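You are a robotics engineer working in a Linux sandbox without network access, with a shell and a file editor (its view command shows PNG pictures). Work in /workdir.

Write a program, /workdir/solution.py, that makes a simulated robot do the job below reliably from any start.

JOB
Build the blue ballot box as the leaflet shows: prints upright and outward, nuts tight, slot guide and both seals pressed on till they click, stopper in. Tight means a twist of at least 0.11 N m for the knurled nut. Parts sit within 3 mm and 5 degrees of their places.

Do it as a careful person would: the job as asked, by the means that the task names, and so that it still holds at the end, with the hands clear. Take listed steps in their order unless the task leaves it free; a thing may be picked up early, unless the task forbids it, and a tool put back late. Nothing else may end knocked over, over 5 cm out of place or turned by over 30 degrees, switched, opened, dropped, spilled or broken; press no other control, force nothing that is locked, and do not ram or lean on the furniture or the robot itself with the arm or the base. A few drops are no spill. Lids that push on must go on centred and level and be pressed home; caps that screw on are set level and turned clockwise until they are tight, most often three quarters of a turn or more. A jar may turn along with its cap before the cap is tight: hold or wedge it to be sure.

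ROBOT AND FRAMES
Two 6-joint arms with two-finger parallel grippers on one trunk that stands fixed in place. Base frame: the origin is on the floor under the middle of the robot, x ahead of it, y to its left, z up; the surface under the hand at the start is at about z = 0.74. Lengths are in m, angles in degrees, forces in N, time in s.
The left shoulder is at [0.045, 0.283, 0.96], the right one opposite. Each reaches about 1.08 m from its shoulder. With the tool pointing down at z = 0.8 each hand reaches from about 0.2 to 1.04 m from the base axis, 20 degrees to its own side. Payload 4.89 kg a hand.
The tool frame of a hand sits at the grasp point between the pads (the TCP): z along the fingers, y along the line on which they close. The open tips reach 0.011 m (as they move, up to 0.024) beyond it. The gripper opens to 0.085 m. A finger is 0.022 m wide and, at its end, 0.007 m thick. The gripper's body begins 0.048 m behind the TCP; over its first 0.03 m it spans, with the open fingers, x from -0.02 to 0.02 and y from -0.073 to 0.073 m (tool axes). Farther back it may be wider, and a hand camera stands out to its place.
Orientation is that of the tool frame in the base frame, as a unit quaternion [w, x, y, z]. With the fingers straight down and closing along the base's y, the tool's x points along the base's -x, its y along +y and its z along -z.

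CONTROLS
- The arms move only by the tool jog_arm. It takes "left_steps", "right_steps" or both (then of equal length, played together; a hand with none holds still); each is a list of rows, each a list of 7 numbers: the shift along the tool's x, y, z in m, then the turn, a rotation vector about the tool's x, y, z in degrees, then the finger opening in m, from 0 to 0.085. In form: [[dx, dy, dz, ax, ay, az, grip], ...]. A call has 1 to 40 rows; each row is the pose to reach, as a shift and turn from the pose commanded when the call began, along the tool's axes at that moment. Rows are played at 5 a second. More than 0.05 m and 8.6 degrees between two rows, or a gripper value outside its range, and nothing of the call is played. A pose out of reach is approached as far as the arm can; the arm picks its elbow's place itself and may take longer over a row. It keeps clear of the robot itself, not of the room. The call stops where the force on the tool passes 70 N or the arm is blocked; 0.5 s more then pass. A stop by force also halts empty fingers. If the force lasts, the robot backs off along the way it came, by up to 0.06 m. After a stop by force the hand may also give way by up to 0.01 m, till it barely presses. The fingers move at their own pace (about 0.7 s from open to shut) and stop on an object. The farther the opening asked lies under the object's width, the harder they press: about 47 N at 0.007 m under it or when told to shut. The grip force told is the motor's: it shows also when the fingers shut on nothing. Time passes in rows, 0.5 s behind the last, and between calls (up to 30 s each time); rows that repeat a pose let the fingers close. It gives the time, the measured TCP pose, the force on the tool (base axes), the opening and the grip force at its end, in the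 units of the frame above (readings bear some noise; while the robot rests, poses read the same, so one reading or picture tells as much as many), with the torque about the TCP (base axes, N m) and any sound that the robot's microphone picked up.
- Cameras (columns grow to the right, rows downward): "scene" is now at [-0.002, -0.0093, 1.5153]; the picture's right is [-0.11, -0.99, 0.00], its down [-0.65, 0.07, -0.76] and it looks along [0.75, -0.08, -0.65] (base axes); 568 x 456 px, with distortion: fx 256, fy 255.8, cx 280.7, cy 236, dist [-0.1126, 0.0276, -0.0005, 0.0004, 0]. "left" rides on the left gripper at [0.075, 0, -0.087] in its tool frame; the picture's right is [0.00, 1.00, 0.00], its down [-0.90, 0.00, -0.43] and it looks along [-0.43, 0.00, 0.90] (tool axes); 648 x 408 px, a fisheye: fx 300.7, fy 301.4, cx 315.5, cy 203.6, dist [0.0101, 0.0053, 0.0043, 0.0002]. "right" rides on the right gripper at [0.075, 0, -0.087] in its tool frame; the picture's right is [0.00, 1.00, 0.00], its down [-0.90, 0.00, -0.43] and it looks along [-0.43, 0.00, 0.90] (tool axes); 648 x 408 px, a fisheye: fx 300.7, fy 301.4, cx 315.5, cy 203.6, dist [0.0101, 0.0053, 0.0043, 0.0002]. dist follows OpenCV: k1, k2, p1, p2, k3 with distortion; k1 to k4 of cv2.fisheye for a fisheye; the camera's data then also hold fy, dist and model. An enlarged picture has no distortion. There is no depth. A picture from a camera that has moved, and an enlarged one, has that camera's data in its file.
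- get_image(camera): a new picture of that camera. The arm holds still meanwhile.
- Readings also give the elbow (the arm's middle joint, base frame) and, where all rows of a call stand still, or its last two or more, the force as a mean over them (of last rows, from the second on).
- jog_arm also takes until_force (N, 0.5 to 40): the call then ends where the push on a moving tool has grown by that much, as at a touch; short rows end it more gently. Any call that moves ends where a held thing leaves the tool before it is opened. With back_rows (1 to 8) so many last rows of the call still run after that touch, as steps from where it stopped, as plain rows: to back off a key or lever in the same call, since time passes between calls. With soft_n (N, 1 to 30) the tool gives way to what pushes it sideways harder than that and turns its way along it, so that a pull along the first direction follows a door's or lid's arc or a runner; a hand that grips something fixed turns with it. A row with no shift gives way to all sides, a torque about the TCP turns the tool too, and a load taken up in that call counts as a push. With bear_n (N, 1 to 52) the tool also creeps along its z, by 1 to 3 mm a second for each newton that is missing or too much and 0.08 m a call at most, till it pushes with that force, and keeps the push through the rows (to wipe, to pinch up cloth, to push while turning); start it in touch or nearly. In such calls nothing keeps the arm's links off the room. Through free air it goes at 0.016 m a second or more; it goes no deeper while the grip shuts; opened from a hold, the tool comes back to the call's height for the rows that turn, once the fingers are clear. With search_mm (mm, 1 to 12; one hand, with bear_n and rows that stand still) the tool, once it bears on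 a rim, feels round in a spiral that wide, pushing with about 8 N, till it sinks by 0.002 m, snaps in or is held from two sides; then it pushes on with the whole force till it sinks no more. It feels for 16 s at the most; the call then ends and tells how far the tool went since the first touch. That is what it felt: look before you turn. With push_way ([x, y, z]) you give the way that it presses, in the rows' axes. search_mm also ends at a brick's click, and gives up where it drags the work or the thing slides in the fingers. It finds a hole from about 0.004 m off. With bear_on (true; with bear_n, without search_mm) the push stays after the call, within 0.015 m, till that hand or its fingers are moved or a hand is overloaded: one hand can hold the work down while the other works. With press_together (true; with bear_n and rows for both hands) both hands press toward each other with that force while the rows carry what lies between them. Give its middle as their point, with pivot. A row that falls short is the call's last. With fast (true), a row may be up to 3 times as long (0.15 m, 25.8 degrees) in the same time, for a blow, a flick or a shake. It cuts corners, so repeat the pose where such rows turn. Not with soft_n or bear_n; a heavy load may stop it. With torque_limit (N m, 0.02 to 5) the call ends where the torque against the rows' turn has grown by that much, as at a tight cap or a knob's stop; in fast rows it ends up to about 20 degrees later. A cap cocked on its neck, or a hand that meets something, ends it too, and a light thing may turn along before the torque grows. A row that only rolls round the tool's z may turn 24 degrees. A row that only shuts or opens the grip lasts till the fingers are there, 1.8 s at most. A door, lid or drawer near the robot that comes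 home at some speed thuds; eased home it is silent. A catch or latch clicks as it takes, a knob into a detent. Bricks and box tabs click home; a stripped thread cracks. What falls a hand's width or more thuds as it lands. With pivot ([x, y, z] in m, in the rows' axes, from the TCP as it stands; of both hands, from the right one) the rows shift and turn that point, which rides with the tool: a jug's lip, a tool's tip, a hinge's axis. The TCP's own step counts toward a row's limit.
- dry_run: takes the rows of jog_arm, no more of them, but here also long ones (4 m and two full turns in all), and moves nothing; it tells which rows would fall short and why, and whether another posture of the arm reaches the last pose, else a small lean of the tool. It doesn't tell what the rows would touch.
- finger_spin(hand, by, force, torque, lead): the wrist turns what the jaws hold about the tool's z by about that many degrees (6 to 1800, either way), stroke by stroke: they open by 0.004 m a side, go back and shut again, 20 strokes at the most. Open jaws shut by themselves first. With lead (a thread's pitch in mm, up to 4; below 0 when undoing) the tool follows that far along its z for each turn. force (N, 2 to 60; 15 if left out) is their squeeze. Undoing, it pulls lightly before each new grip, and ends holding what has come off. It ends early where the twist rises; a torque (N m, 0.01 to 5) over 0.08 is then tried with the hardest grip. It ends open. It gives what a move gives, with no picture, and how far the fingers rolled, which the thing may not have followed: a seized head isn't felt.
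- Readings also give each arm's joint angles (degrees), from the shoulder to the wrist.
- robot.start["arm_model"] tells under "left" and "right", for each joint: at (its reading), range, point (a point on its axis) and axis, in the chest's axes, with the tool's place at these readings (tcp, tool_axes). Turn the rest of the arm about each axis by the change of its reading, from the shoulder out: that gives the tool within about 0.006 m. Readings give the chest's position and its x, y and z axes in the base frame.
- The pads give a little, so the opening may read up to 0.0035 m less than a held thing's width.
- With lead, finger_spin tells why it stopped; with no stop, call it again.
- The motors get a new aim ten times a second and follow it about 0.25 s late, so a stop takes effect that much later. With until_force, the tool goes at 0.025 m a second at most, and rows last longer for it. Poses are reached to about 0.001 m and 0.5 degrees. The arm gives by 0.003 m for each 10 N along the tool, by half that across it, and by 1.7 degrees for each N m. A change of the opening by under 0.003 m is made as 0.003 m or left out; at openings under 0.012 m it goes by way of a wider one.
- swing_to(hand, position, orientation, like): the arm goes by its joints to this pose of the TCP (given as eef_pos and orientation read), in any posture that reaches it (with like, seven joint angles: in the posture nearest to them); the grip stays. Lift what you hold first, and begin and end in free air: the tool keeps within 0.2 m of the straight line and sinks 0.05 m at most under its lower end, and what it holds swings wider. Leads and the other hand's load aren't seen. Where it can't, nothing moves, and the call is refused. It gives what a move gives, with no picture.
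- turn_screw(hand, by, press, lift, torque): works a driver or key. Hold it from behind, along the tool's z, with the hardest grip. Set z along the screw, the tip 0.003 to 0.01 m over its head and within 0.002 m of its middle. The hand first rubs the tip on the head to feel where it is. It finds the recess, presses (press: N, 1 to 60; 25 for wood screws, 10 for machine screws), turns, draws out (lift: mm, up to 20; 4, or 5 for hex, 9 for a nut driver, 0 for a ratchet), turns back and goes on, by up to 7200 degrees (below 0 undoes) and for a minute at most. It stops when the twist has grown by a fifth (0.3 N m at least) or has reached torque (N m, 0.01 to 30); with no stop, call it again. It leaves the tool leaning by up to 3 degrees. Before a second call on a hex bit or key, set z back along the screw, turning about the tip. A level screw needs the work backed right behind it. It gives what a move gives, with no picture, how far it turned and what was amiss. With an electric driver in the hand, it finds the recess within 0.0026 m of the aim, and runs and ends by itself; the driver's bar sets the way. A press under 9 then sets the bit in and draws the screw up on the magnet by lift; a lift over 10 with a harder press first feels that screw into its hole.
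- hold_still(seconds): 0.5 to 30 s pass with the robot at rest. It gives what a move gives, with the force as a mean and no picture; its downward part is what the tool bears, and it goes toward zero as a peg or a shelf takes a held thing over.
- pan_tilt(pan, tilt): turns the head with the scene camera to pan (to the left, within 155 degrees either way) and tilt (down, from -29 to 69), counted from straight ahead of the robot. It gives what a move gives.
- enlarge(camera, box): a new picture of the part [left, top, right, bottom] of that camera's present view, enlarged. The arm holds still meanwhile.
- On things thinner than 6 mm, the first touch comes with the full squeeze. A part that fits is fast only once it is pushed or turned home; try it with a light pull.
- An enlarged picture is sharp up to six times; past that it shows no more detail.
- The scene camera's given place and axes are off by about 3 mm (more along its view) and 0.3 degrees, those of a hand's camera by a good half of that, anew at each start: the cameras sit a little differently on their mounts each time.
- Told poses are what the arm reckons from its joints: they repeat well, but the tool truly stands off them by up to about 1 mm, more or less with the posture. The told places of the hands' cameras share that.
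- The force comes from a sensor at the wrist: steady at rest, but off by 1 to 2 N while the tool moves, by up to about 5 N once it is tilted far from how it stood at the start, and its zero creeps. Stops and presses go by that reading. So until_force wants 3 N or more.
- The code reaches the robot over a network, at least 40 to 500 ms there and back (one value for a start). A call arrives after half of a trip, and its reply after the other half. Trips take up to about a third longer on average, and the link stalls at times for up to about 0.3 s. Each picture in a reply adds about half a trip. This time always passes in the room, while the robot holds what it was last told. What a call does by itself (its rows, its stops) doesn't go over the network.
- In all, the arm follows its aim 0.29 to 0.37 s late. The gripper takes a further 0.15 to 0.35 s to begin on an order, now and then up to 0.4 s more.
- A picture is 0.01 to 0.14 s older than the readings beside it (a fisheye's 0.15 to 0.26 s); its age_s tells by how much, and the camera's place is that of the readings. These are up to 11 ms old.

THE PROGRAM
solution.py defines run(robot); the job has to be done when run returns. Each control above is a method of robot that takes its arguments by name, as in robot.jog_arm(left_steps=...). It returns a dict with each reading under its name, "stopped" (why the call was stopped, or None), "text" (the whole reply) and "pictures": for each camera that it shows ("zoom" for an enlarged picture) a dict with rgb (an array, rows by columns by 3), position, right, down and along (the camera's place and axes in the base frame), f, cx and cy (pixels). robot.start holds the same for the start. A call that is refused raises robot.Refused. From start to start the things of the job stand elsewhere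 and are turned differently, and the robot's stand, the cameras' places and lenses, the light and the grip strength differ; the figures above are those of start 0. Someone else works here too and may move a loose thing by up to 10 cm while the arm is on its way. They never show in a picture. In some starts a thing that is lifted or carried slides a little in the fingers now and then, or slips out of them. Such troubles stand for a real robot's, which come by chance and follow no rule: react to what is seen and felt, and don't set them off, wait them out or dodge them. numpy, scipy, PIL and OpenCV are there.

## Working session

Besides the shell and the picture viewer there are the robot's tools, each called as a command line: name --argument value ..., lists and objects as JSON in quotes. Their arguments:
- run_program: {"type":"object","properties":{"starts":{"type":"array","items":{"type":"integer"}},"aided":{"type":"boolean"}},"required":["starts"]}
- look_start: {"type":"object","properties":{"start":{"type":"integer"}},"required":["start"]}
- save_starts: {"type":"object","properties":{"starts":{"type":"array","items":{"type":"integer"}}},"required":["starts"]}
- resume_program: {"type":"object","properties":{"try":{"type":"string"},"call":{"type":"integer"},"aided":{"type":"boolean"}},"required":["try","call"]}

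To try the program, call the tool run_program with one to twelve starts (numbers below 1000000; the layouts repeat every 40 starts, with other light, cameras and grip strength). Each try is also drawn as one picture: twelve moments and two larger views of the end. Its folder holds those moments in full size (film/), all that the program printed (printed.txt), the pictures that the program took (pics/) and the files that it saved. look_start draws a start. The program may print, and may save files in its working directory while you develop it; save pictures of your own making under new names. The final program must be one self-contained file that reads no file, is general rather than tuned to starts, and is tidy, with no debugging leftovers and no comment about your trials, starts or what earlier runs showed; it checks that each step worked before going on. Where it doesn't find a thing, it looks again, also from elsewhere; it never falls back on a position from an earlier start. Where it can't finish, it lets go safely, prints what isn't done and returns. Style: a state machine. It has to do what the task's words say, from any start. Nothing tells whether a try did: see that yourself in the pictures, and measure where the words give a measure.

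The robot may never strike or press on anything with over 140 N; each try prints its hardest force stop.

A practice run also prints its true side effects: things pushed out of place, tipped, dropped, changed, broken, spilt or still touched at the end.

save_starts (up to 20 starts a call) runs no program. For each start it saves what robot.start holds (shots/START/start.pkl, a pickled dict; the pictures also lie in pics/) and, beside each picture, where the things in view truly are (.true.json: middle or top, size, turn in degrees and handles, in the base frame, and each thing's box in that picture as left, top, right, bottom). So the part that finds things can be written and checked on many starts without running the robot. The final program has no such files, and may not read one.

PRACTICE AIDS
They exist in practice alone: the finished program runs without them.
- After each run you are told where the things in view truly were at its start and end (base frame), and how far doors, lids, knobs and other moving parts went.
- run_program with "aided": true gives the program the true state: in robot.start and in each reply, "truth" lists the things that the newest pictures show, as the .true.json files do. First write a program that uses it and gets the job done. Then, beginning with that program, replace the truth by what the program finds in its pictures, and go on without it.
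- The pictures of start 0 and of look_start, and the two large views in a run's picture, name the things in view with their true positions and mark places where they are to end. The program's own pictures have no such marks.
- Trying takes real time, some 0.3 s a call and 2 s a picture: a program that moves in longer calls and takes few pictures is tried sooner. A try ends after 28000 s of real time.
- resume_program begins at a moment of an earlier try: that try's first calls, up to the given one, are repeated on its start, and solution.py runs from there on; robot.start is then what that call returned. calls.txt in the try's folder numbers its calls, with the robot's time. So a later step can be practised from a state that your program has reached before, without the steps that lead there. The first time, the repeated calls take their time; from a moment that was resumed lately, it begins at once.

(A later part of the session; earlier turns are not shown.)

```bash
cd /workdir; cat dev/p3_vision.py dev/p4_find.py
```

```text
# ---------------------------------------------------------------- pictures

def camera_of(picture):
    T = at(*picture["position"])
    axes = np.stack([picture[k] for k in ("right", "down", "along")], 1)
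    T[:3, :3] = Rotation.from_matrix(axes).as_matrix()
    return T


class View:
    """An enlarged picture, with the camera's pose and what may hide things in it."""

    def __init__(self, picture, camera):
        self.rgb = picture["rgb"].astype(np.float32)
        self.smooth = cv2.GaussianBlur(self.rgb, (0, 0), 0.8)
        self.f = picture["f"]
        self.centre = np.array([picture["cx"], picture["cy"]])
        self.size = np.array(self.rgb.shape[1::-1])
        self.camera = camera
        self.screens = []
        self.fields = {}
        grain = (self.rgb - self.smooth)[::3, ::3]
        self.faint = max(0.9, 0.6 * float(np.median(norm(grain))))

    @property
    def eye(self):
        return self.camera[:3, 3]

    def project(self, points):
        local = (points - self.eye) @ self.camera[:3, :3]
        return local[..., :2] / np.maximum(local[..., 2:], 1e-3) * self.f + self.centre

    def inside(self, uv, border=0):
        return ((uv >= border) & (uv <= self.size - 1 - border)).all(-1)

    def on_level(self, uv, z):
        """Where the sight lines through these pixels meet the height z."""
        flat = (np.asarray(uv, float) - self.centre) / self.f
        rays = np.concatenate([flat, np.ones_like(flat[..., :1])], -1) @ self.camera[:3, :3].T
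        return self.eye + rays * (z - self.eye[2]) / rays[..., 2:]

    def pixel(self, point):
        """The size of a pixel at that point."""
        return float((point - self.eye) @ self.camera[:3, 2]) / self.f

    def hidden(self, points, screens, grow):
        out = np.zeros(len(points), bool)
        for shape, pose in screens:
            back = inv(pose)
            local, eye = apply(back, points), apply(back, self.eye)
            for solid in shape.solids:
                out |= solid.hides(local, eye, grow)
        return out

    def edge_field(self, blur):
        """Strength and direction of the edges, as a doubled angle, spread over blur pixels."""
        if 0 not in self.fields:
            gx = cv2.Sobel(self.smooth, cv2.CV_32F, 1, 0) / 8
            gy = cv2.Sobel(self.smooth, cv2.CV_32F, 0, 1) / 8
            xx, yy, xy = (gx * gx).sum(2), (gy * gy).sum(2), (gx * gy).sum(2)
            self.fields[0] = np.dstack([xx - yy, 2 * xy]) / (xx + yy + (3 * self.faint) ** 2)[..., None]
        blur = max(1, round(blur))
        if blur not in self.fields:
            self.fields[blur] = cv2.GaussianBlur(self.fields[0], (0, 0), blur)
        return self.fields[blur]

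    def unexplained(self, supports, others):
        """A copy without the edges of the supports, and without all that shows of the others."""
        lines, bodies = np.zeros((2, *self.rgb.shape[:2]), np.uint8)
        for shape, pose in supports:
            u, v = np.int32(self.project(apply(pose, outline(self, shape, pose, supports + others, 2.0)[0]))).T
            lines[v, u] = 1
        for shape, pose in others + self.screens:
            bodies |= self.silhouette(shape, pose)
        blank = copy.copy(self)
        known = cv2.distanceTransform(1 - (lines | bodies), cv2.DIST_L2, 3) < 5
        blank.screens, blank.fields = [], {0: self.edge_field(1) * ~known[..., None]}
        return blank

    def silhouette(self, shape, pose):
        drawn = np.zeros(self.rgb.shape[:2], np.uint8)
        for solid in shape.solids:
            uv = self.project(apply(pose, solid.points)).clip(-3e4, 3e4)
            cv2.fillConvexPoly(drawn, cv2.convexHull(np.int32(uv.round())), 1)
        return drawn


def sample(image, uv):
    """The image's values at pixel places given as rows by columns by 2."""
    uv = uv.astype(np.float32)
    return cv2.remap(image, uv[..., 0], uv[..., 1], cv2.INTER_LINEAR)


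def outline(view, shape, pose, screens, spacing=5.0):
    """Points and directions along the shape's visible edges, in its own frame."""
    eye = apply(inv(pose), view.eye)
    pieces = [s.edges(eye) for s in shape.solids if s.sharp] + [(line[:-1], line[1:]) for line in shape.lines]
    a, b = (np.vstack(p) for p in zip(*pieces))
    length = norm(view.project(apply(pose, a)) - view.project(apply(pose, b))).clip(0, 3000)
    ends = np.cumsum(length)
    marks = np.arange(spacing / 2, ends[-1], spacing)
    k = np.searchsorted(ends, marks)
    points = b[k] - (b - a)[k] * ((ends[k] - marks) / length[k])[:, None]
    ways = unit(b - a)[k]
    keep = view.inside(view.project(apply(pose, points)), 4)
    points, ways = points[keep], ways[keep]
    placed = apply(pose, points)
    keep = ~view.hidden(placed, [(shape, pose)], -0.05 * MM)
    keep &= ~view.hidden(placed, view.screens + list(screens), 0.7 * MM)
    return points[keep], ways[keep]


def across(view, pose, points, ways):
    """Pixel places of edge points, and the directions across the edges there."""
    uv = view.project(apply(pose, points))
    along = unit(view.project(apply(pose, points + ways * 1e-4)) - uv)
    return uv, along[:, ::-1] * [1, -1]


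def edge_offsets(view, uv, normals, reach):
    """How far along each normal the likeliest edge lies; nan where there is none."""
    steps = np.arange(-np.ceil(reach) - 2, np.ceil(reach) + 2.1, 0.5)
    line = uv[:, None] + normals[:, None] * steps[:, None]
    side = (normals[:, ::-1] * [1, -1])[:, None]
    profile = sum(sample(view.smooth, line + side * k) for k in (-2, -1, 0, 1, 2)) / 5
    slope = norm(profile[:, 4:] - profile[:, :-4]) / 2
    slope[~view.inside(line[:, 2:-2], 3)] = 0
    before, here, after = slope[:, :-2], slope[:, 1:-1], slope[:, 2:]
    steps = steps[3:-3]
    peak = (here >= before) & (here > after) & (here > view.faint) & (before * after > 0)
    merit = peak * np.sqrt(here) * np.exp(-(steps / reach) ** 2)
    rows, k = np.arange(len(uv)), merit.argmax(1)
    bend = (before - 2 * here + after)[rows, k]
    fine = 0.25 * (before - after)[rows, k] / np.minimum(bend, -1e-6)
    return np.where(peak[rows, k], steps[k] + fine, np.nan)


def refine(views, shape, pose, spread, screens=(), reach=6.0, prior=None):
    """Fits the shape's pose to the edges; also gives the share of its edges that were seen.

    spread tells how far the pose may be from the prior, along and about the shape's axes.
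    """
    prior = pose if prior is None else prior
    spread = np.asarray(spread, float)
    probes = np.array([nudge(s) for s in np.diag([1e-5] * 3 + [5e-3] * 3)])
    share, expected = 0.0, sum(len(outline(view, shape, prior, screens)[0]) for view in views)
    for span in (reach, reach, 0.7 * reach, 0.5 * reach, 2.5, 2.0, 2.0):
        span = max(span, 2.0)
        found, total = [], 0
        for view in views:
            points, ways = outline(view, shape, pose, screens)
            if len(points):
                uv, normals = across(view, pose, points, ways)
                offset = edge_offsets(view, uv, normals, span)
                ok = np.isfinite(offset)
                found.append((view, points[ok], normals[ok], uv[ok] + normals[ok] * offset[ok, None]))
                total += len(points)
        if sum(len(f[1]) for f in found) < 8:
            return pose, 0.0

        def misses(T):
            return np.concatenate([((v.project(apply(T, p)) - goal) * n).sum(1) for v, p, n, goal in found])

        for _ in range(3):
            miss = misses(pose)
            slope = np.stack([(misses(pose @ P) - miss) for P in probes], 1) / ([1e-5] * 3 + [5e-3] * 3)
            weight = 1 / (1 + (miss / (0.3 * span)) ** 2) ** 2 * min(1.0, 150 / len(miss))
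            off = inv(prior) @ pose
            drift = np.concatenate([off[:3, 3], rotvec_of(off)]) / spread
            J = slope * spread
            step = np.linalg.solve(J.T @ (J * weight[:, None]) + np.eye(6), -J.T @ (weight * miss) - drift)
            pose = pose @ nudge(step * spread)
        share = float((np.abs(misses(pose)) < 1.0).sum()) / max(total, 0.8 * expected, 30)
    return pose, share


def rank(view, shape, poses, screens, blur, count=250):
    """Scores poses that are much like the middle one by how well the edges follow the shape at so many points."""
    points, ways = outline(view, shape, poses[len(poses) // 2], screens)
    if not len(points):
        return np.zeros(len(poses))
    pick = np.linspace(0, len(points) - 1, min(len(points), count)).astype(int)
    points, ways = points[pick], ways[pick]
    turn, shift = poses[:, :3, :3].transpose(0, 2, 1), poses[:, None, :3, 3]
    uv = view.project(points @ turn + shift)
    u, v = np.moveaxis(unit(view.project((points + ways * 1e-4) @ turn + shift) - uv), -1, 0)
    field = sample(view.edge_field(blur), uv)
    return (field[..., 0] * (v * v - u * u) - field[..., 1] * 2 * u * v).mean(1)


def likeliest(view, shape, pose, spread, screens, tries):
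    """The best places on a grid within twice the spread of that pose, and its pitch in pixels."""
    points = outline(view, shape, pose, screens)[0]
    if not len(points):
        return [], 0.0
    uv = view.project(apply(pose, points))
    travel = np.array([np.percentile(norm(view.project(apply(pose @ nudge(2 * s), points)) - uv), 80)
                       for s in np.diag(spread)])
    pitch = 2.5
    while np.prod(2 * np.round(travel / pitch) + 1) > 5000:
        pitch *= 1.1
    counts = np.round(travel / pitch).astype(int)
    cells = np.array(list(itertools.product(*[range(-n, n + 1) for n in counts])))
    steps = cells * 2 * spread / np.maximum(counts, 1)
    poses = np.tile(np.eye(4), (len(steps), 1, 1))
    poses[:, :3, :3] = Rotation.from_rotvec(steps[:, 3:], degrees=True).as_matrix()
    poses[:, :3, 3] = steps[:, :3]
    poses = pose @ poses
    score = rank(view, shape, poses, screens, pitch / 2)
    best = []
    while len(best) < tries and np.isfinite(score.max()):
        best.append(poses[score.argmax()])
        score[np.abs(cells - cells[score.argmax()]).max(1) < 2] = -np.inf
    return best, pitch


def locate(views, shape, pose, spread, screens=(), tries=4):
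    """Searches for the shape within twice the spread of that pose, and fits it."""
    spread = np.asarray(spread, float)
    best = pose, 0.0
    for free in (np.ones(6), [1, 1, 0, 0, 0, 0], [1, 0, 1, 0, 0, 0]):
        starts, pitch = likeliest(views[0], shape, best[0], spread * free, screens, tries)
        fits = [refine(views, shape, T, spread, screens, 1.2 * pitch, pose) for T in starts]
        best, tries = max([best] + fits, key=lambda fit: fit[1]), 1
    return best


# ---------------------------------------------------------------- finding things

MAP_CORNER, MAP_SIZE = np.array([0.54, -0.85]), (580, 1250)
TINTS = {"blue": ((-2.0, 0.45), (-0.1, 3.0)), "yellow": ((-0.15, -4.0), (0.35, -0.52)),
         "red": ((0.42, -0.35), (3.0, 0.6)), "wood": ((0.1, -0.52), (0.42, -0.12)),
         "teal": ((-0.8, 0.0), (-0.13, 0.42)), "table": ((-0.08, -0.08), (0.08, 0.08))}
RESTING = np.array([2 * MM, 2 * MM, 0.4 * MM, 0.15, 0.15, 1.5])
RACK_SLOTS = [at(0, y * MM, 8 * MM) for y in (-54, -18, 18, 54)]
RACK_PANELS = ["window", "window", "printed", "printed"]
SHAPES = {"base": BASE, "post": POST, "window": WINDOW, "printed": PRINTED, "top": TOP, "nut": NUT, "seal": SEAL,
          "guide": GUIDE, "stopper": STOPPER, "holder": HOLDER, "rack": RACK, "stand": STAND}


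def from_above(view, image, height):
    """The image as a map of the level that high over the table, at 1 mm a pixel."""
    middle = view.on_level(view.centre, TABLE + height)
    square = middle + 0.05 * np.array([(i, j, 0) for i, j in SIGNS])
    cells = (square[:, :2] - MAP_CORNER) / MM
    warp = cv2.getPerspectiveTransform(np.float32(view.project(square)), np.float32(cells))
    return cv2.warpPerspective(np.float32(image), warp, MAP_SIZE)


def tinted(view, name):
    """Where the picture has that tint against the table's, and where it is bright enough to tell."""
    logs = np.log(view.smooth + 2)
    ratios, light = logs[..., ::2] - logs[..., 1:2], view.smooth.max(2)
    plain = (norm(ratios - [0.11, -0.18]) < 0.15) & (light > 60)
    if not plain.any():
        return plain, plain
    ratios -= np.median(ratios[plain], 0)
    clear = light > (0.42 if name == "red" else 0.3) * np.median(light[plain])
    return clear & (ratios > TINTS[name][0]).all(2) & (ratios < TINTS[name][1]).all(2), clear


def table_edge(views):
    """How far ahead the table begins."""
    votes = sum(from_above(view, np.dstack([tinted(view, "table")[0], view.rgb[..., 0] >= 0]), 0.0) for view in views)
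    plain, seen = votes.sum(0).T
    return MAP_CORNER[0] + np.argmax(plain > 0.5 * seen + 1) * MM


def patches(views, name, height, lengths, widths):
    """Table poses, x along their length, of the patches that have that tint and size (mm)."""
    votes = sum(from_above(view, np.dstack(tinted(view, name)), height) for view in views)
    mask = cv2.morphologyEx(np.uint8(votes[..., 0] > 0.4 * votes[..., 1] + 0.05), cv2.MORPH_OPEN, np.ones((3, 3)))
    poses = []
    for contour in cv2.findContours(mask, cv2.RETR_EXTERNAL, cv2.CHAIN_APPROX_SIMPLE)[0]:
        middle, size, angle = cv2.minAreaRect(contour)
        if lengths[0] < max(size) < lengths[1] and widths[0] < min(size) < widths[1]:
            poses.append(at(*(MAP_CORNER + np.multiply(middle, MM)), TABLE) @ rz(angle + 90 * (size[1] > size[0])))
    return poses


def bores(views, height, screens):
    """Places of small dark holes with a brighter ring all round, that high over the table and not part of a screen."""
    ring, places = cv2.circle(np.zeros((11, 11), np.uint8), (5, 5), 5, 1), []
    for view in views:
        grey = from_above(view, view.smooth.mean(2), height)
        darkness = (cv2.erode(grey, ring) - cv2.blur(grey, (3, 3))) / (cv2.dilate(grey, ring) + 20)
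        for cell in np.argwhere((darkness > 0.22) & (darkness == cv2.dilate(darkness, np.ones((15, 15))))):
            place = at(*(MAP_CORNER + cell[::-1] * MM), TABLE)
            hole = apply(place, [[0, 0, height], [0, 0, height - 12 * MM]])
            if not view.hidden(hole, screens, 0.0).any() and all(apart(place, other) > 2 * MM for other in places):
                places.append(place)
    return places


def facing(views, shape, pose, count=2):
    """The views that show most of the shape, the best first."""
    def merit(view):
        uv = view.project(apply(pose, shape.corners))
        return view.inside(uv, 10).mean() - 0.3 * norm(uv.mean(0) - view.centre) / view.size[0]
    ranked = sorted(views, key=merit, reverse=True)[:count]
    return ranked[:1] + [view for view in ranked[1:] if merit(view) > 0.6]


def overlap(view, shape, pose, tint):
    """How well the shape's silhouette agrees with the patch of that tint round it, from 0 to 1."""
    drawn = view.silhouette(shape, pose)
    near = cv2.distanceTransform(1 - drawn, cv2.DIST_L2, 3) < 0.012 / view.pixel(pose[:3, 3])
    patch = tinted(view, tint)[0] & near
    return (patch & drawn).sum() / max(1, (patch | drawn).sum())


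def best_fit(views, shape, guesses, screens=(), tint=None):
    """The best of the fits from these pairs of pose and spread, with its share."""
    def merit(fit):
        return fit[1] + (3 * overlap(facing(views, shape, fit[0])[0], shape, fit[0], tint) if tint else 0)
    return max((locate(facing(views, shape, pose), shape, pose, spread, screens) for pose, spread in guesses), key=merit)


def stopper_guesses(T):
    """It may stand on the table or in its stand, or lie on either side."""
    standing = [(T @ at(z=z * MM), RESTING * [1, 1, 1.5, 6, 10, 1]) for z in (1, 7)]
    lying = [(T @ at(z=9 * MM) @ rx(s * 90) @ at(z=-14 * MM), RESTING * [1, 0.4, 5, 20, 10, 0.1]) for s in (-1, 1)]
    return standing + lying


def candidates(kind, views, screens):
    """For each place where such a thing may be, the poses and spreads worth fitting."""
    if kind in ("base", "top"):
        return [[(T @ rz(turn), RESTING) for turn in (0, 180)[:1 + (kind == "top")]]
                for T in patches(views, "blue", 8 * MM, (190, 250), (140, 195))]
    if kind == "guide":
        return [[(T, RESTING)] for T in patches(views, "yellow", 16 * MM, (90, 130), (15, 45))]
    if kind == "stopper":
        return [stopper_guesses(T) for T in patches(views, "red", 16 * MM, (75, 125), (8, 45))]
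    if kind == "seal":
        return [[(T, RESTING)] for T in patches(views, "red", 12 * MM, (10, 30), (9, 24))]
    if kind == "stand":
        return [[(T, RESTING * [2, 2, 1, 1, 1, 2])] for T in patches(views, "wood", 10 * MM, (95, 140), (22, 58))]
    if kind == "nut":
        return [[(T, RESTING * [0.5, 0.5, 1, 1, 1, 0.01])] for T in bores(views, 14 * MM, screens)]
    if kind == "post":
        return [[(T @ at(z=10 * MM), RESTING * [0.5, 0.5, 1, 2, 2, 15])] for T in bores(views, 120 * MM, screens)]
    wide = RESTING * [8, 8, 1, 1, 1, 5]
    by_foot = [[(T @ rz(turn) @ at(y=y * MM), wide) for turn in range(0, 360, 90) for y in (0, 40)]
               for T in patches(views, "wood", 8 * MM, (135, 215), (60, 215))]
    by_windows = [[(T @ rz(turn) @ at(y=36 * MM), wide) for turn in (0, 180)]
                  for view in views for T in patches([view], "teal", 70 * MM, (90, 170), (25, 140))]
    return by_foot + by_windows


FULL_RACK = Shape(RACK.solids + [SHAPES[kind].moved(slot).solids[0] for slot, kind in zip(RACK_SLOTS, RACK_PANELS)])


def find(kind, views, screens, edge):
    """The poses of all such things in the views, each with the share of its edges seen, the best first."""
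    shape = FULL_RACK if kind == "rack" else SHAPES[kind]
    places = [guesses for guesses in candidates(kind, views, screens) if guesses[0][0][0, 3] > edge + 6 * MM]
    tint = "red" if kind == "stopper" else None
    fits = sorted((best_fit(views, shape, guesses, screens, tint) for guesses in places), key=lambda fit: -fit[1])
    return [fit for k, fit in enumerate(fits) if all(apart(fit[0], other[0]) > 12 * MM for other in fits[:k])]


# ---------------------------------------------------------------- finding what has fallen

ROUND = ("nut", "seal")
PANELS = ("window", "printed")
LEANING = [rx(90), rx(70), rx(45), rx(15), rx(90) @ rz(90) @ rx(-20)]
ATTITUDES = {"post": [ry(0), ry(90)], "nut": [ry(0), ry(59), ry(90), ry(180)], "seal": [ry(0), ry(90), ry(180)],
             "guide": [rx(0), rx(47), rx(90), rx(180), ry(90)], "stopper": [rx(0), rx(61), rx(102), rx(180)],
             "top": [rx(0), rx(20), rx(45)], "window": LEANING, "printed": LEANING}


def resting(shape, attitude):
    """The pose in which the shape rests in that attitude, with its middle over the origin."""
    return at(*-apply(attitude, shape.middle)[:2], -apply(attitude, shape.points)[:, 2].min()) @ attitude


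def spread_of(kind, pose, shift, rise, turn, tilt):
    """A spread along and about a thing's axes, from those in the level and out of it (mm and degrees)."""
    steep = np.abs(pose[2, :3])
    flat = np.sqrt(np.maximum(0, 1 - steep ** 2))
    turns = np.hypot(steep * turn, flat * tilt) * [1, 1, 0.001 if kind in ROUND else 1]
    return np.concatenate([np.hypot(flat * shift, steep * rise) * MM, turns])


def sweep(view, kind, ground, count=3):
    """The likeliest poses of such a thing, in each attitude at each of the best few places, and their pitch in pixels."""
    shape = SHAPES[kind]
    size = norm(shape.high - shape.low)
    pitch = np.clip(size / 25, 2 * MM, 7 * MM)
    middle = view.on_level(view.size / 2, TABLE)
    line = np.arange(-0.22, 0.22, pitch)
    places = ground(middle[:2] + np.stack(np.meshgrid(line, line), -1).reshape(-1, 2))
    pixel = view.pixel(middle)
    busy = cv2.blur(norm(view.edge_field(1)), (int(size / pixel),) * 2)
    places = places[view.inside(view.project(places))]
    places = places[busy[tuple(np.int32(view.project(places))[:, ::-1].T)] > 0.6 * pixel / size]
    if not len(places):
        return [], 0.0
    places = np.insert(places, len(places) // 2, middle, 0)
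    tables = []
    for attitude in ATTITUDES[kind]:
        plumb = abs(attitude[2, 2]) > 0.99
        period = 1 if plumb and kind in ROUND else 180 if plumb or np.abs(attitude[2, :2]).max() > 0.99 else 360
        poses = [rz(yaw) @ resting(shape, attitude) for yaw in np.arange(0, period, np.degrees(2 * pitch / size))]
        shifts = np.zeros((len(places), 4, 4))
        shifts[:, :3, 3] = places
        tables.append((poses, np.array([rank(view, shape, T + shifts, (), pitch / pixel / 2, 70) for T in poses])))
    best, guesses = np.max([scores.max(0) for _, scores in tables], 0), []
    while len(guesses) < count * len(tables) and best.max() > 0:
        near = norm(places - places[best.argmax()]) < max(0.012, size / 5)
        for poses, scores in tables:
            turn, place = np.unravel_index(np.where(near, scores, -1).argmax(), scores.shape)
            guesses.append(at(*places[place]) @ poses[turn])
        best[near] = 0
    return guesses, pitch / pixel


def fallen(kind, views, supports, others, ground):
    """The pose and share of the best fit of such a thing, however it lies, to edges that known things don't explain."""
    shape, screens = SHAPES[kind], supports + others

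    def fit(pose, reach):
        snug, loose = spread_of(kind, pose, 3, 0.4, 6, 0.15), spread_of(kind, pose, 4, 12, 6, 10)
        seated = refine(views, shape, pose, snug, screens, reach)
        propped = refine(views, shape, refine(views[:1], shape, pose, loose, screens, 1.5 * reach)[0], loose, screens, reach, pose)
        return max(seated, (propped[0], propped[1] - 0.06), key=lambda fit: fit[1])

    guesses, pitch = sweep(views[0].unexplained(supports, others), kind, ground)
    if not guesses:
        return None, 0.0
    best = max((fit(pose, 1.2 * pitch) for pose in guesses), key=lambda fit: fit[1])
    twins = [best[0] @ at(*shape.middle) @ flip @ at(*-shape.middle) for flip in (rx(0), rx(180), ry(180))]
    return max([best] + [fit(pose, 0.6 * pitch) for pose in twins], key=lambda fit: fit[1])
```

```bash
cd /workdir; cat dev/p5_arm.py dev/p6_bench.py
```

```text
# ---------------------------------------------------------------- the arms

UPPER_ARM, FOREARM, WRIST_LINK, WRIST_SIDE, HAND_LONG = 0.425, 0.392, 0.1, 0.134, 0.242
WIDE, BERTH = 0.085, 0.035
WRIST = Shape([block(38, 38, (-290, -190))])


class Trouble(Exception):
    """A step didn't work out; missed is the thing that wasn't where it should be, if any."""

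    def __init__(self, text, missed=None):
        super().__init__(text)
        self.missed = missed


def rod_box(a, b, radius):
    along = unit(b - a)
    flat = unit(np.cross(UP, along))
    return np.concatenate([(a + b) / 2, [norm(b - a) / 2 + radius, radius, radius], along, flat, np.cross(along, flat)])


class Arm:
    """One arm with its gripper and camera."""

    def __init__(self, robot, name):
        self.robot, self.name = robot, name
        start = robot.start
        self.side = 1 if name == "left" else -1
        self.shoulder = np.add(start["chest position"], start["arm_model"][name]["point"][0])
        self.lens = start["pictures"][name]
        self.load, self.hold = None, None
        self.heard = []
        self.read(start)
        self.aim = self.pose
        self.mount = inv(self.pose) @ camera_of(self.lens)
        self.mount_error, self.trust = np.eye(4), 0.0
        self.grip = WIDE

    def read(self, reply):
        w, x, y, z = reply[self.name + "_orientation"]
        self.pose = at(*reply[self.name + "_eef_pos"])
        self.pose[:3, :3] = Rotation.from_quat([x, y, z, w]).as_matrix()
        self.gap = reply[self.name + "_finger_gap"]
        self.force = np.array(reply.get(self.name + "_mean force", reply[self.name + "_contact_force"]))
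        self.heard += [line for line in reply.get("text", "").splitlines() if line.startswith("heard")]
        if self.load:
            self.load.pose = self.pose @ self.hold
        return reply

    def wrist(self, position, z):
        """The wrist's centre, the way of the link that leads to it, and the arm plane's normal."""
        centre = position - HAND_LONG * z
        x, y = (centre - self.shoulder)[:2]
        heading = np.arctan2(y, x) + self.side * np.arcsin(min(1.0, WRIST_SIDE / np.hypot(x, y)))
        normal = np.array([-np.sin(heading), np.cos(heading), 0.0])
        return centre, unit(np.cross(z, normal)), normal

    def twist(self, T):
        """The angle of the last joint at that pose."""
        link = self.wrist(T[:3, 3], T[:3, 2])[1]
        return np.degrees(np.arctan2(-link @ T[:3, 1], -link @ T[:3, 0]))

    def tool(self, position, z, twist):
        link = self.wrist(position, z)[1]
        T = at(*position)
        T[:3, :3] = np.stack([-link, np.cross(link, z), z], 1)
        return T @ rz(-twist)

    def slack(self, T):
        """How much farther the arm could stretch at that pose."""
        centre, link, normal = self.wrist(T[:3, 3], T[:3, 2])
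        return UPPER_ARM + FOREARM - norm(np.cross(centre - WRIST_LINK * link - self.shoulder, normal))

    def links(self, T):
        """Boxes round the upper arm, the forearm and the wrist at that pose."""
        centre, link, normal = self.wrist(T[:3, 3], T[:3, 2])
        knee = centre - WRIST_LINK * link
        inward = -self.side * WRIST_SIDE * normal
        end = knee - inward
        span = min(norm(end - self.shoulder), UPPER_ARM + FOREARM)
        way = unit(end - self.shoulder)
        along = (UPPER_ARM ** 2 - FOREARM ** 2 + span ** 2) / (2 * span)
        elbow = self.shoulder + along * way + np.sqrt(max(0.0, UPPER_ARM ** 2 - along ** 2)) * np.cross(way, normal)
        return np.array([rod_box(self.shoulder + inward, elbow + inward, 0.055), rod_box(elbow, end, 0.045),
                         rod_box(end, knee, 0.05), rod_box(knee, centre, 0.05)])

    def body(self, T, gap):
        """Boxes round the arm's end, the hand and what it holds at that pose."""
        load = [self.load.shape.boxes(T @ self.hold)] if self.load else []
        return np.vstack([self.links(T), hand_shape(gap).boxes(T)] + load)

    def strain(self, poses, gap, obstacles):
        """How awkward these poses are for the hand; infinite where it can't take them."""
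        slack = min(self.slack(T) for T in poses)
        twist = max(abs(self.twist(T)) for T in poses) if slack > 4 * MM else np.inf
        if twist > 172:
            return np.inf
        hand = [hand_shape(gap).boxes(T) for T in poses]
        fingers = np.vstack([boxes[:4] for boxes in hand])
        rest = np.vstack([boxes[4:] for boxes in hand] + [self.links(T) for T in poses])
        cost = twist / 400 + max(0, 1 - slack / 0.025)
        for boxes, least, ample in ((fingers, MM, 8 * MM), (rest, 5 * MM, 14 * MM)):
            room = clearance(boxes, obstacles)
            if min(room, (boxes[:, 2] - extents(boxes)[:, 2]).min() - TABLE) < least:
                return np.inf
            cost += 2 * max(0, 1 - room / ample)
        return cost

    def space(self, T, berth=BERTH):
        """Boxes that the other arm has to keep out of while this one is at that pose."""
        wrist = np.vstack([self.links(T), WRIST.boxes(T)])
        wrist[:, 3:6] += berth
        return np.vstack([wrist, self.body(T, self.gap)])

    def within_reach(self, T):
        """The pose, drawn toward the shoulder as far as the reach asks."""
        while self.slack(T) < 3 * MM:
            T = at(*unit((self.shoulder - T[:3, 3]) * [1, 1, 0]) * 4 * MM) @ T
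        return T

    def line(self, a, b, step=0.04):
        """Poses from a to b along a straight line, with the last joint turning within its range."""
        ta, tb = self.twist(a), self.twist(b)
        for count in itertools.count(int(max(apart(a, b) / step, angle_between(a, b) / 8)) + 1):
            poses = [self.tool(a[:3, 3] + s * (b - a)[:3, 3], unit(a[:3, 2] + s * (b - a)[:3, 2]), ta + s * (tb - ta))
                     for s in np.arange(1, count + 1) / count]
            if count > 80 or max(map(angle_between, [a] + poses, poses)) < 8:
                return poses

    def play(self, poses, **options):
        """Moves through these poses; gives the last reply."""
        for first in range(0, len(poses), 20):
            batch = poses[first:first + 20]
            steps = [inv(self.aim) @ T for T in batch]
            rows = [[*map(float, T[:3, 3]), *map(float, rotvec_of(T)), float(self.grip)] for T in steps]
            reply = self.read(self.robot.jog_arm(**{self.name + "_steps": rows}, **options))
            if "hand out of reach" in reply["text"]:
                self.aim = self.pose
                raise Trouble(f"the {self.name} hand can't get there")
            self.aim = self.pose if reply["stopped"] else batch[-1]
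            if reply["stopped"]:
                break
        return reply

    def route(self, goal, obstacles):
        """The stops of the lowest free way to the goal: straight, or up, over and down; None if there is none."""
        gap = self.gap if self.load else max(self.gap, self.grip)

        def room(T):
            return clearance(self.body(T, gap), obstacles)

        def free(a, b, margin):
            return all(room(self.within_reach(T)) > margin for T in self.line(a, b, 0.025))

        start = self.aim
        if free(start, goal, 12 * MM):
            return [goal]
        for height in np.arange(min(start[2, 3], goal[2, 3]), 1.2, 0.02):
            a, b = (self.within_reach(at(z=max(0.0, height - T[2, 3])) @ T) for T in (start, goal))
            if (min(room(a), room(b)) > 20 * MM and free(a, b, 20 * MM)
                    and all(free(T, up, min(room(T), 8 * MM) - 4 * MM) for T, up in ((start, a), (goal, b)))):
                return [a, b, goal]
        return None

    def travel(self, stops):
        path, last = [], self.aim
        for stop in stops:
            if apart(last, stop) > MM or angle_between(last, stop) > 0.5:
                path += [self.within_reach(T) for T in self.line(last, stop)] + [stop]
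            last = stop
        self.arrive(path + [last])

    def shift(self, goal, step=0.02):
        """A short straight move in free air."""
        self.arrive(self.line(self.aim, goal, step) + [goal] * 2)

    def arrive(self, path):
        stopped = self.play(path)["stopped"]
        if not stopped and apart(self.pose, self.aim) > 2.5 * MM:
            self.aim = self.pose
            stopped = self.play(self.line(self.aim, path[-1]) + path[-1:])["stopped"]
        self.check_load()
        if stopped or apart(self.pose, path[-1]) > 6 * MM:
            raise Trouble(f"the {self.name} hand was held up on its way")

    def fingers(self, grip):
        self.grip = grip
        self.play([self.aim] * 2)

    def grips(self, width):
        """Whether the fingers have stopped on something of about that width."""
        return max(0.5 * width, width - 4 * MM) < self.gap < width + 3 * MM

    def clicked(self):
        """Whether a catch was heard to take, and not to let go since."""
        sounds = [word for line in self.heard for word in line.replace(",", " ").split() if word in ("snap", "click", "pop")]
        return bool(sounds) and sounds[-1] != "pop"

    def check_load(self):
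        if self.load and not self.grips(self.load.width):
            lost, self.load = self.load, None
            lost.haunts = [haunt for haunt in lost.haunts if norm((haunt[0] - lost.pose)[:2, 3]) < 0.1]
            raise Trouble(f"the {lost.kind} has left the fingers", lost)

    def sink(self, depths, force):
        """Goes straight down by these depths till it meets that force; tells if it did."""
        met = self.play([at(z=-depth) @ self.aim for depth in depths], until_force=force)["stopped"]
        self.check_load()
        return bool(met)

    def roll(self, angle, sinking=0.0, **options):
        """Turns the hand about its own axis; tells if it was stopped."""
        steps = np.linspace(0, 1, int(abs(angle) / 23) + 2)
        return bool(self.play([self.aim @ at(z=sinking * s) @ rz(angle * s) for s in steps], **options)["stopped"])

    def view(self, points, margin=12):
        """An enlarged picture of the region where these points lie."""
        local = apply(inv(self.pose @ self.mount), points)
        angle = np.arctan2(norm(local[:, :2]), local[:, 2])
        uv = unit(local[:, :2]) * angle[:, None] * self.lens["f"] + [self.lens["cx"], self.lens["cy"]]
        size = np.array(self.lens["rgb"].shape[1::-1])
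        low, high = np.clip(uv.min(0) - margin, 0, size), np.clip(uv.max(0) + margin, 0, size)
        half = np.clip((high - low).max() / 2, 54, size.min() / 2)
        middle = np.clip((low + high) / 2, half, size - half)
        box = [int(v) for v in (*(middle - half), *(middle + half))]
        picture = self.robot.enlarge(camera=self.name, box=box)["pictures"]["zoom"]
        view = View(picture, self.pose @ self.mount_error @ inv(self.pose) @ camera_of(picture))
        view.screens = [(hand_shape(self.gap), self.pose)]
        return view

    def sighting(self, point, distance, yaw, tilt):
        """The pose from which the camera has that point just above its fingers."""
        T = pointing(yaw, tilt)
        return at(*(point - apply(T @ self.mount @ rx(9), [0, 0, distance]))) @ T

    def calibrate(self):
        """Finds how the camera truly sits from where the open fingers show."""
        pads = Shape([], [apply(inv(self.mount), line) for line in pad_outlines(self.gap)])
        camera = self.pose @ self.mount
        view = self.view(apply(camera, pads.points))
        view.screens = []
        seen, share = locate([view], pads, camera, [2 * MM, 2 * MM, 3.5 * MM, 0.15, 0.15, 0.15], tries=8)
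        if share > self.trust:
            self.mount_error, self.trust = self.mount @ inv(seen) @ self.pose @ self.mount_error, share


# ---------------------------------------------------------------- the things on the table

COUNTS = {"base": 1, "top": 1, "rack": 1, "post": 4, "guide": 1, "stopper": 1, "stand": 1, "seal": 2, "nut": 4}
SUPPORTS = ("base", "top", "holder", "rack")
WORK_DEPTH = 0.47
BACKDROP = Shape([block((0, 300), (0, 1800), (50, 300))])
CLUTTER = Shape([block(250, (0, 500), (0, 68))])


class Thing:
    """A part or a stand; while it is carried, haunts lists the poses and carriers that it could fall back to."""

    def __init__(self, kind, pose, carrier=None):
        self.kind, self.shape, self.pose, self.carrier = kind, SHAPES[kind], pose, carrier
        self.haunts, self.fitted = [], False
        self.width = 0.0

    def boxes(self):
        return self.shape.boxes(self.pose)

    def spread(self, scale=1.0):
        """How far a fit may take it from where it is thought to be."""
        if self.kind in ROUND:
            return RESTING * [scale, scale, 1, 1, 1, 0.01]
        if self.kind in PANELS:
            return RESTING * [0.5 * scale, 0.5 * scale, 1, 2, 1, 0.5 * scale]
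        if lean_of(self.pose) > 45:
            return np.array([2 * MM * scale, 0.5 * MM, 2 * MM * scale, 2, 1.5 * scale, 0.2])
        return RESTING * ([scale, scale, 3, 6, 12, scale] if self.kind == "stopper" else [scale, scale, 1, 1, 1, scale])


def joined(things):
    """These things as one shape, in the frame of the first."""
    parts = [thing.shape.moved(inv(things[0].pose) @ thing.pose) for thing in things]
    return Shape([solid for part in parts for solid in part.solids], [line for part in parts for line in part.lines])


class Bench:
    """What is known of the table and the things on it."""

    def __init__(self):
        self.things = []
        self.edge = MAP_CORNER[0]
        self.last_seen = {}
        self.behind, self.beside = np.zeros((2, 0, 15))

    def all(self, kind):
        return [thing for thing in self.things if thing.kind == kind]

    def one(self, kind):
        return self.all(kind)[0]

    def loose(self, kind):
        return [thing for thing in self.all(kind) if not thing.fitted]

    def add(self, kind, pose, carrier=None):
        self.things.append(Thing(kind, pose, carrier))
        return self.things[-1]

    def forget(self, thing):
        self.things.remove(thing)
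        self.last_seen[thing.kind] = thing.pose[:2, 3]

    def with_riders(self, thing):
        """The thing and all that it carries."""
        return [thing] + [each for rider in self.things if rider.carrier is thing for each in self.with_riders(rider)]

    def move(self, thing, pose):
        """Sets a thing's pose; what it carries and what it is fitted to go along."""
        change = pose @ inv(thing.pose)
        while thing.fitted:
            thing = thing.carrier
        for each in self.with_riders(thing):
            each.pose = change @ each.pose

    def boxes(self, *without):
        return np.vstack([self.behind, self.beside] + [thing.boxes() for thing in self.things if thing not in without])

    def fence(self):
        """Marks off what stands behind the work, where the top plate may lie farthest back, and to the left of it."""
        back = self.edge + WORK_DEPTH
        for top in self.loose("top"):
            x, y, _ = apply(top.pose, TOP.corners).max(0) + 0.04
            self.behind = np.vstack([BACKDROP.boxes(at(back, y, TABLE)), BACKDROP.boxes(at(max(back, x), -0.9, TABLE))])
        for rack in self.all("rack"):
            self.beside = CLUTTER.boxes(at(self.edge + 0.25, rack.pose[1, 3] + 0.17, TABLE))

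    def screens(self, *without):
        return [(thing.shape, thing.pose) for thing in self.things if thing not in without]

    def ground(self, spots):
        """The points over these spots on which a falling thing would land, leaving out those off the table."""
        spots = spots[(spots[:, 0] > self.edge - 0.01) & (spots[:, 0] < self.edge + WORK_DEPTH + 0.08)]
        points = np.column_stack([spots, np.full(len(spots), TABLE)])
        for thing in self.things:
            if thing.kind in SUPPORTS:
                slab = thing.boxes()[0]
                over = (np.abs((points - slab[:3]) @ slab[6:12].reshape(2, 3).T) < slab[3:5]).all(1)
                points[over, 2] = np.maximum(points[over, 2], slab[2] + slab[5])
        return points

    def find_fallen(self, kind, views):
        """The pose and share of a thing that isn't known yet, however it lies."""
        supports = [thing for thing in self.things if thing.kind in SUPPORTS]
        return fallen(kind, views, [(thing.shape, thing.pose) for thing in supports], self.screens(*supports), self.ground)

    def root(self, thing):
        return self.root(thing.carrier) if thing.carrier else thing

    def find_moved(self, root, view):
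        """Looks for a carrier with all that it carries within 12 cm of its place; tells if it is elsewhere."""
        family = self.with_riders(root)
        shape, spread, screens = joined(family), RESTING * [5, 5, 1, 1, 1, 8], self.screens(*family)
        shifts = [(x, y) for x in range(-120, 121, 40) for y in range(-120, 121, 40) if np.hypot(x, y) < 130]
        pose, share = max((locate([view], shape, site(x, y) @ root.pose, spread, screens, 1) for x, y in shifts),
                          key=lambda fit: fit[1])
        moved = share > 0.45 and (apart(pose, root.pose) > 4 * MM or angle_between(pose, root.pose) > 3)
        if moved:
            self.move(root, pose)
        return moved

    def missing(self):
        return [kind for kind, count in COUNTS.items() if len(self.all(kind)) < count]

    def survey(self, views):
        """Finds in these views what isn't known yet."""
        for kind in self.missing():
            for pose, share in find(kind, views, self.screens(), self.edge):
                taken = kind != "stand" and any(apart(pose, thing.pose) < 0.018 for thing in self.things)
                if share > (0.42 if kind in ("nut", "rack") else 0.52) and not taken and kind in self.missing():
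                    self.add(kind, levelled(pose, TABLE) if kind in ("base", "top", "rack") else pose)
                    self.last_seen.pop(kind, None)
        for stopper in self.loose("stopper"):
            seated = any(apart(stand.pose, stopper.pose) < 0.012 for stand in self.all("stand"))
            if lean_of(stopper.pose) < 2:
                stopper.pose = levelled(stopper.pose, TABLE + 7 * MM * seated)
        if self.all("rack") and not self.all("window"):
            for slot, kind in zip(RACK_SLOTS, RACK_PANELS):
                pose = self.one("rack").pose @ slot
                self.add(kind, pose @ rz(180 * (pose[1, 0] > 0)), self.one("rack"))
        if len(self.loose("post")) == 4 and not self.all("holder"):
            feet = np.array([post.pose[:3, 3] for post in self.all("post")])
            way = np.linalg.svd(feet - feet.mean(0))[2][0]
            guess = at(*feet.mean(0)[:2], TABLE) @ rz(np.degrees(np.arctan2(way[1], way[0])))
            holder = self.add("holder", best_fit(views, HOLDER, [(guess, RESTING * [2, 2, 1, 1, 1, 1])], self.screens())[0])
            for post in self.all("post"):
                post.carrier = holder
        self.fence()


# ---------------------------------------------------------------- grips and seats

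Grip = collections.namedtuple("Grip", "pose width cost")
STAND_OFF = 0.07
SPARE = 14 * MM
HANDOVER_INSET = 55
EITHER_WAY = (0, 10, -10, 20, -20, 30, -30, 40)


def pinches(width, low, high, sites, tilts=(0, 10, 20, 30, 40), cost=0.0):
    """Grips across y at these sites of a part, with the pads covering the heights low to high (mm); the first tilt is best."""
    grips = []
    for tilt in tilts:
        slope, aside = np.radians(abs(tilt)), 0.15 * tilt
        inset = ((high - low) / 2 - (10 - abs(aside)) * np.sin(slope)) / np.cos(slope)
        tool = site(z=(high + low) / 2) @ pointing(0, tilt) @ site(-aside, 0, inset) @ at(z=-finger_tip(width * MM))
        grips += [Grip(T @ tool, width * MM, cost + abs(tilt - tilts[0]) / 30) for T in sites]
    return grips


def all_round(step, T=np.eye(4)):
    return [T @ rz(turn) for turn in range(0, 360, step)]


RIM_SITES = [T for turn, y in ((0, 78.7), (90, 103.7), (180, 78.7), (270, 103.7)) for x in (-30, 0, 30)
             for T in all_round(180, rz(turn) @ site(x, y))]
GRIPS = {
    "base": pinches(3.9, FLOOR + 1.25, RIM, RIM_SITES, (0, -5, 5, -10, 10)),
    "rack": pinches(20, 12, 29, [T for x in (-40, 40) for T in all_round(180, site(x, -58, 0, 90))], (0, 15, 30)),
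    "post": pinches(22, 84, 110, all_round(90)),
    "window": pinches(3, 88, 109, [site(14 - 58)], (40, 50)),
    "printed": pinches(3, 88, 109, [site(14 - 83)], (40, 50, 30, 20)),
    "top": [grip for roll in (0, 12, -12, 24, -24)
            for grip in pinches(9, -15, 15, all_round(180, site(0, 14, 35) @ rx(roll)), (0, 10, 20, 30), abs(roll) / 20)],
    "nut": pinches(19.5, 3.5, 14, all_round(15), EITHER_WAY),
    "seal": pinches(16, 3.5, 15, all_round(15), EITHER_WAY),
    "guide": pinches(28, 9, 19, all_round(180), EITHER_WAY),
    "stopper": pinches(11.6, 14.5, 28, all_round(180), EITHER_WAY)
    + [grip for lean, s in itertools.product((45, 60), (-1, 1))
       for grip in pinches(33.6, 0, 0, all_round(180, site(0, s, 22) @ rx(-lean * s) @ rz(90)), (0,), lean / 20)],
}
LIFTS = {"base": 0, "rack": 0, "post": 0.045, "window": 0.035, "printed": 0.035, "top": 0.03, "nut": 0.025,
         "seal": 0.025, "guide": 0.025, "stopper": 0.03}


def taking_over(kind):
    """The right hand's grip on a panel, near enough to one end for its camera to see that edge."""
    return pinches(3, 88, 109, [site(SHAPES[kind].high[0] / MM - HANDOVER_INSET, turn=180)], (0,))[0]


def approach(T):
    """The poses that a hand passes when it comes to T along its fingers."""
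    return [T @ at(z=-d) for d in (0, 0.02, 0.045, STAND_OFF)]


def lifting(kind, T):
    """The poses that a hand passes when it grips such a part at T and lifts it."""
    return approach(T) + [at(z=LIFTS[kind]) @ T]


class Seat:
    """Where a part belongs on its host, and how far above that it enters and first comes to rest (mm)."""

    def __init__(self, kind, host, pose, symmetry, entry, rest=0.0, corner=None):
        self.kind, self.host, self.pose, self.symmetry, self.corner = kind, host, pose, symmetry, corner
        self.entry, self.rest = entry * MM, rest * MM
        self.hover = self.entry + (12 if corner is None else 22) * MM
        self.push = 10 if kind == "stopper" else 4
        self.part = None
        self.done = False

    def poses(self, bench):
        return all_round(self.symmetry, bench.one(self.host).pose @ self.pose)

    def way(self, pose):
        """The part's poses from over the seat down into it."""
        return [at(z=self.hover) @ pose, at(z=self.rest) @ pose]

    def holds(self, bench, thing):
        """Whether the thing is taken to rest in this seat."""
        return any(apart(thing.pose, self.way(T)[1]) < 3 * MM and (self.kind in ROUND or angle_between(thing.pose, T) < 4)
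                   for T in self.poses(bench))


def box_seats():
    deck = FLOOR + POST_HIGH
    over = deck + PLATE
    rods = [(k, *CORNERS[k], ROD_TIPS[k]) for k in (0, 2, 1, 3)]
    seats = [Seat("post", "base", site(x, y, FLOOR), 90, tip - FLOOR) for k, x, y, tip in rods]
    seats += [Seat("window", "base", rz(turn) @ site(0, -90, FLOOR), 180, POST_HIGH) for turn in (90, 270)]
    seats += [Seat("printed", "base", rz(turn) @ site(0, -65, FLOOR), 360, POST_HIGH) for turn in (0, 180)]
    seats += [Seat("top", "base", site(z=deck), 180, max(ROD_TIPS) - deck)]
    seats += [Seat("nut", "base", site(x, y, over), 45, tip - over, 5, k) for k, x, y, tip in rods]
    seats += [Seat("seal", "base", site(x, y, tip - 9.2), 45, 9.2, 1.1, k) for k, x, y, tip in rods[:2]]
    seats += [Seat("guide", "top", site(0, SLOT_Y, PLATE - 7), 180, 7, 1.2)]
    return seats + [Seat("stopper", "guide", site(z=9), 180, 10, 2)]
```

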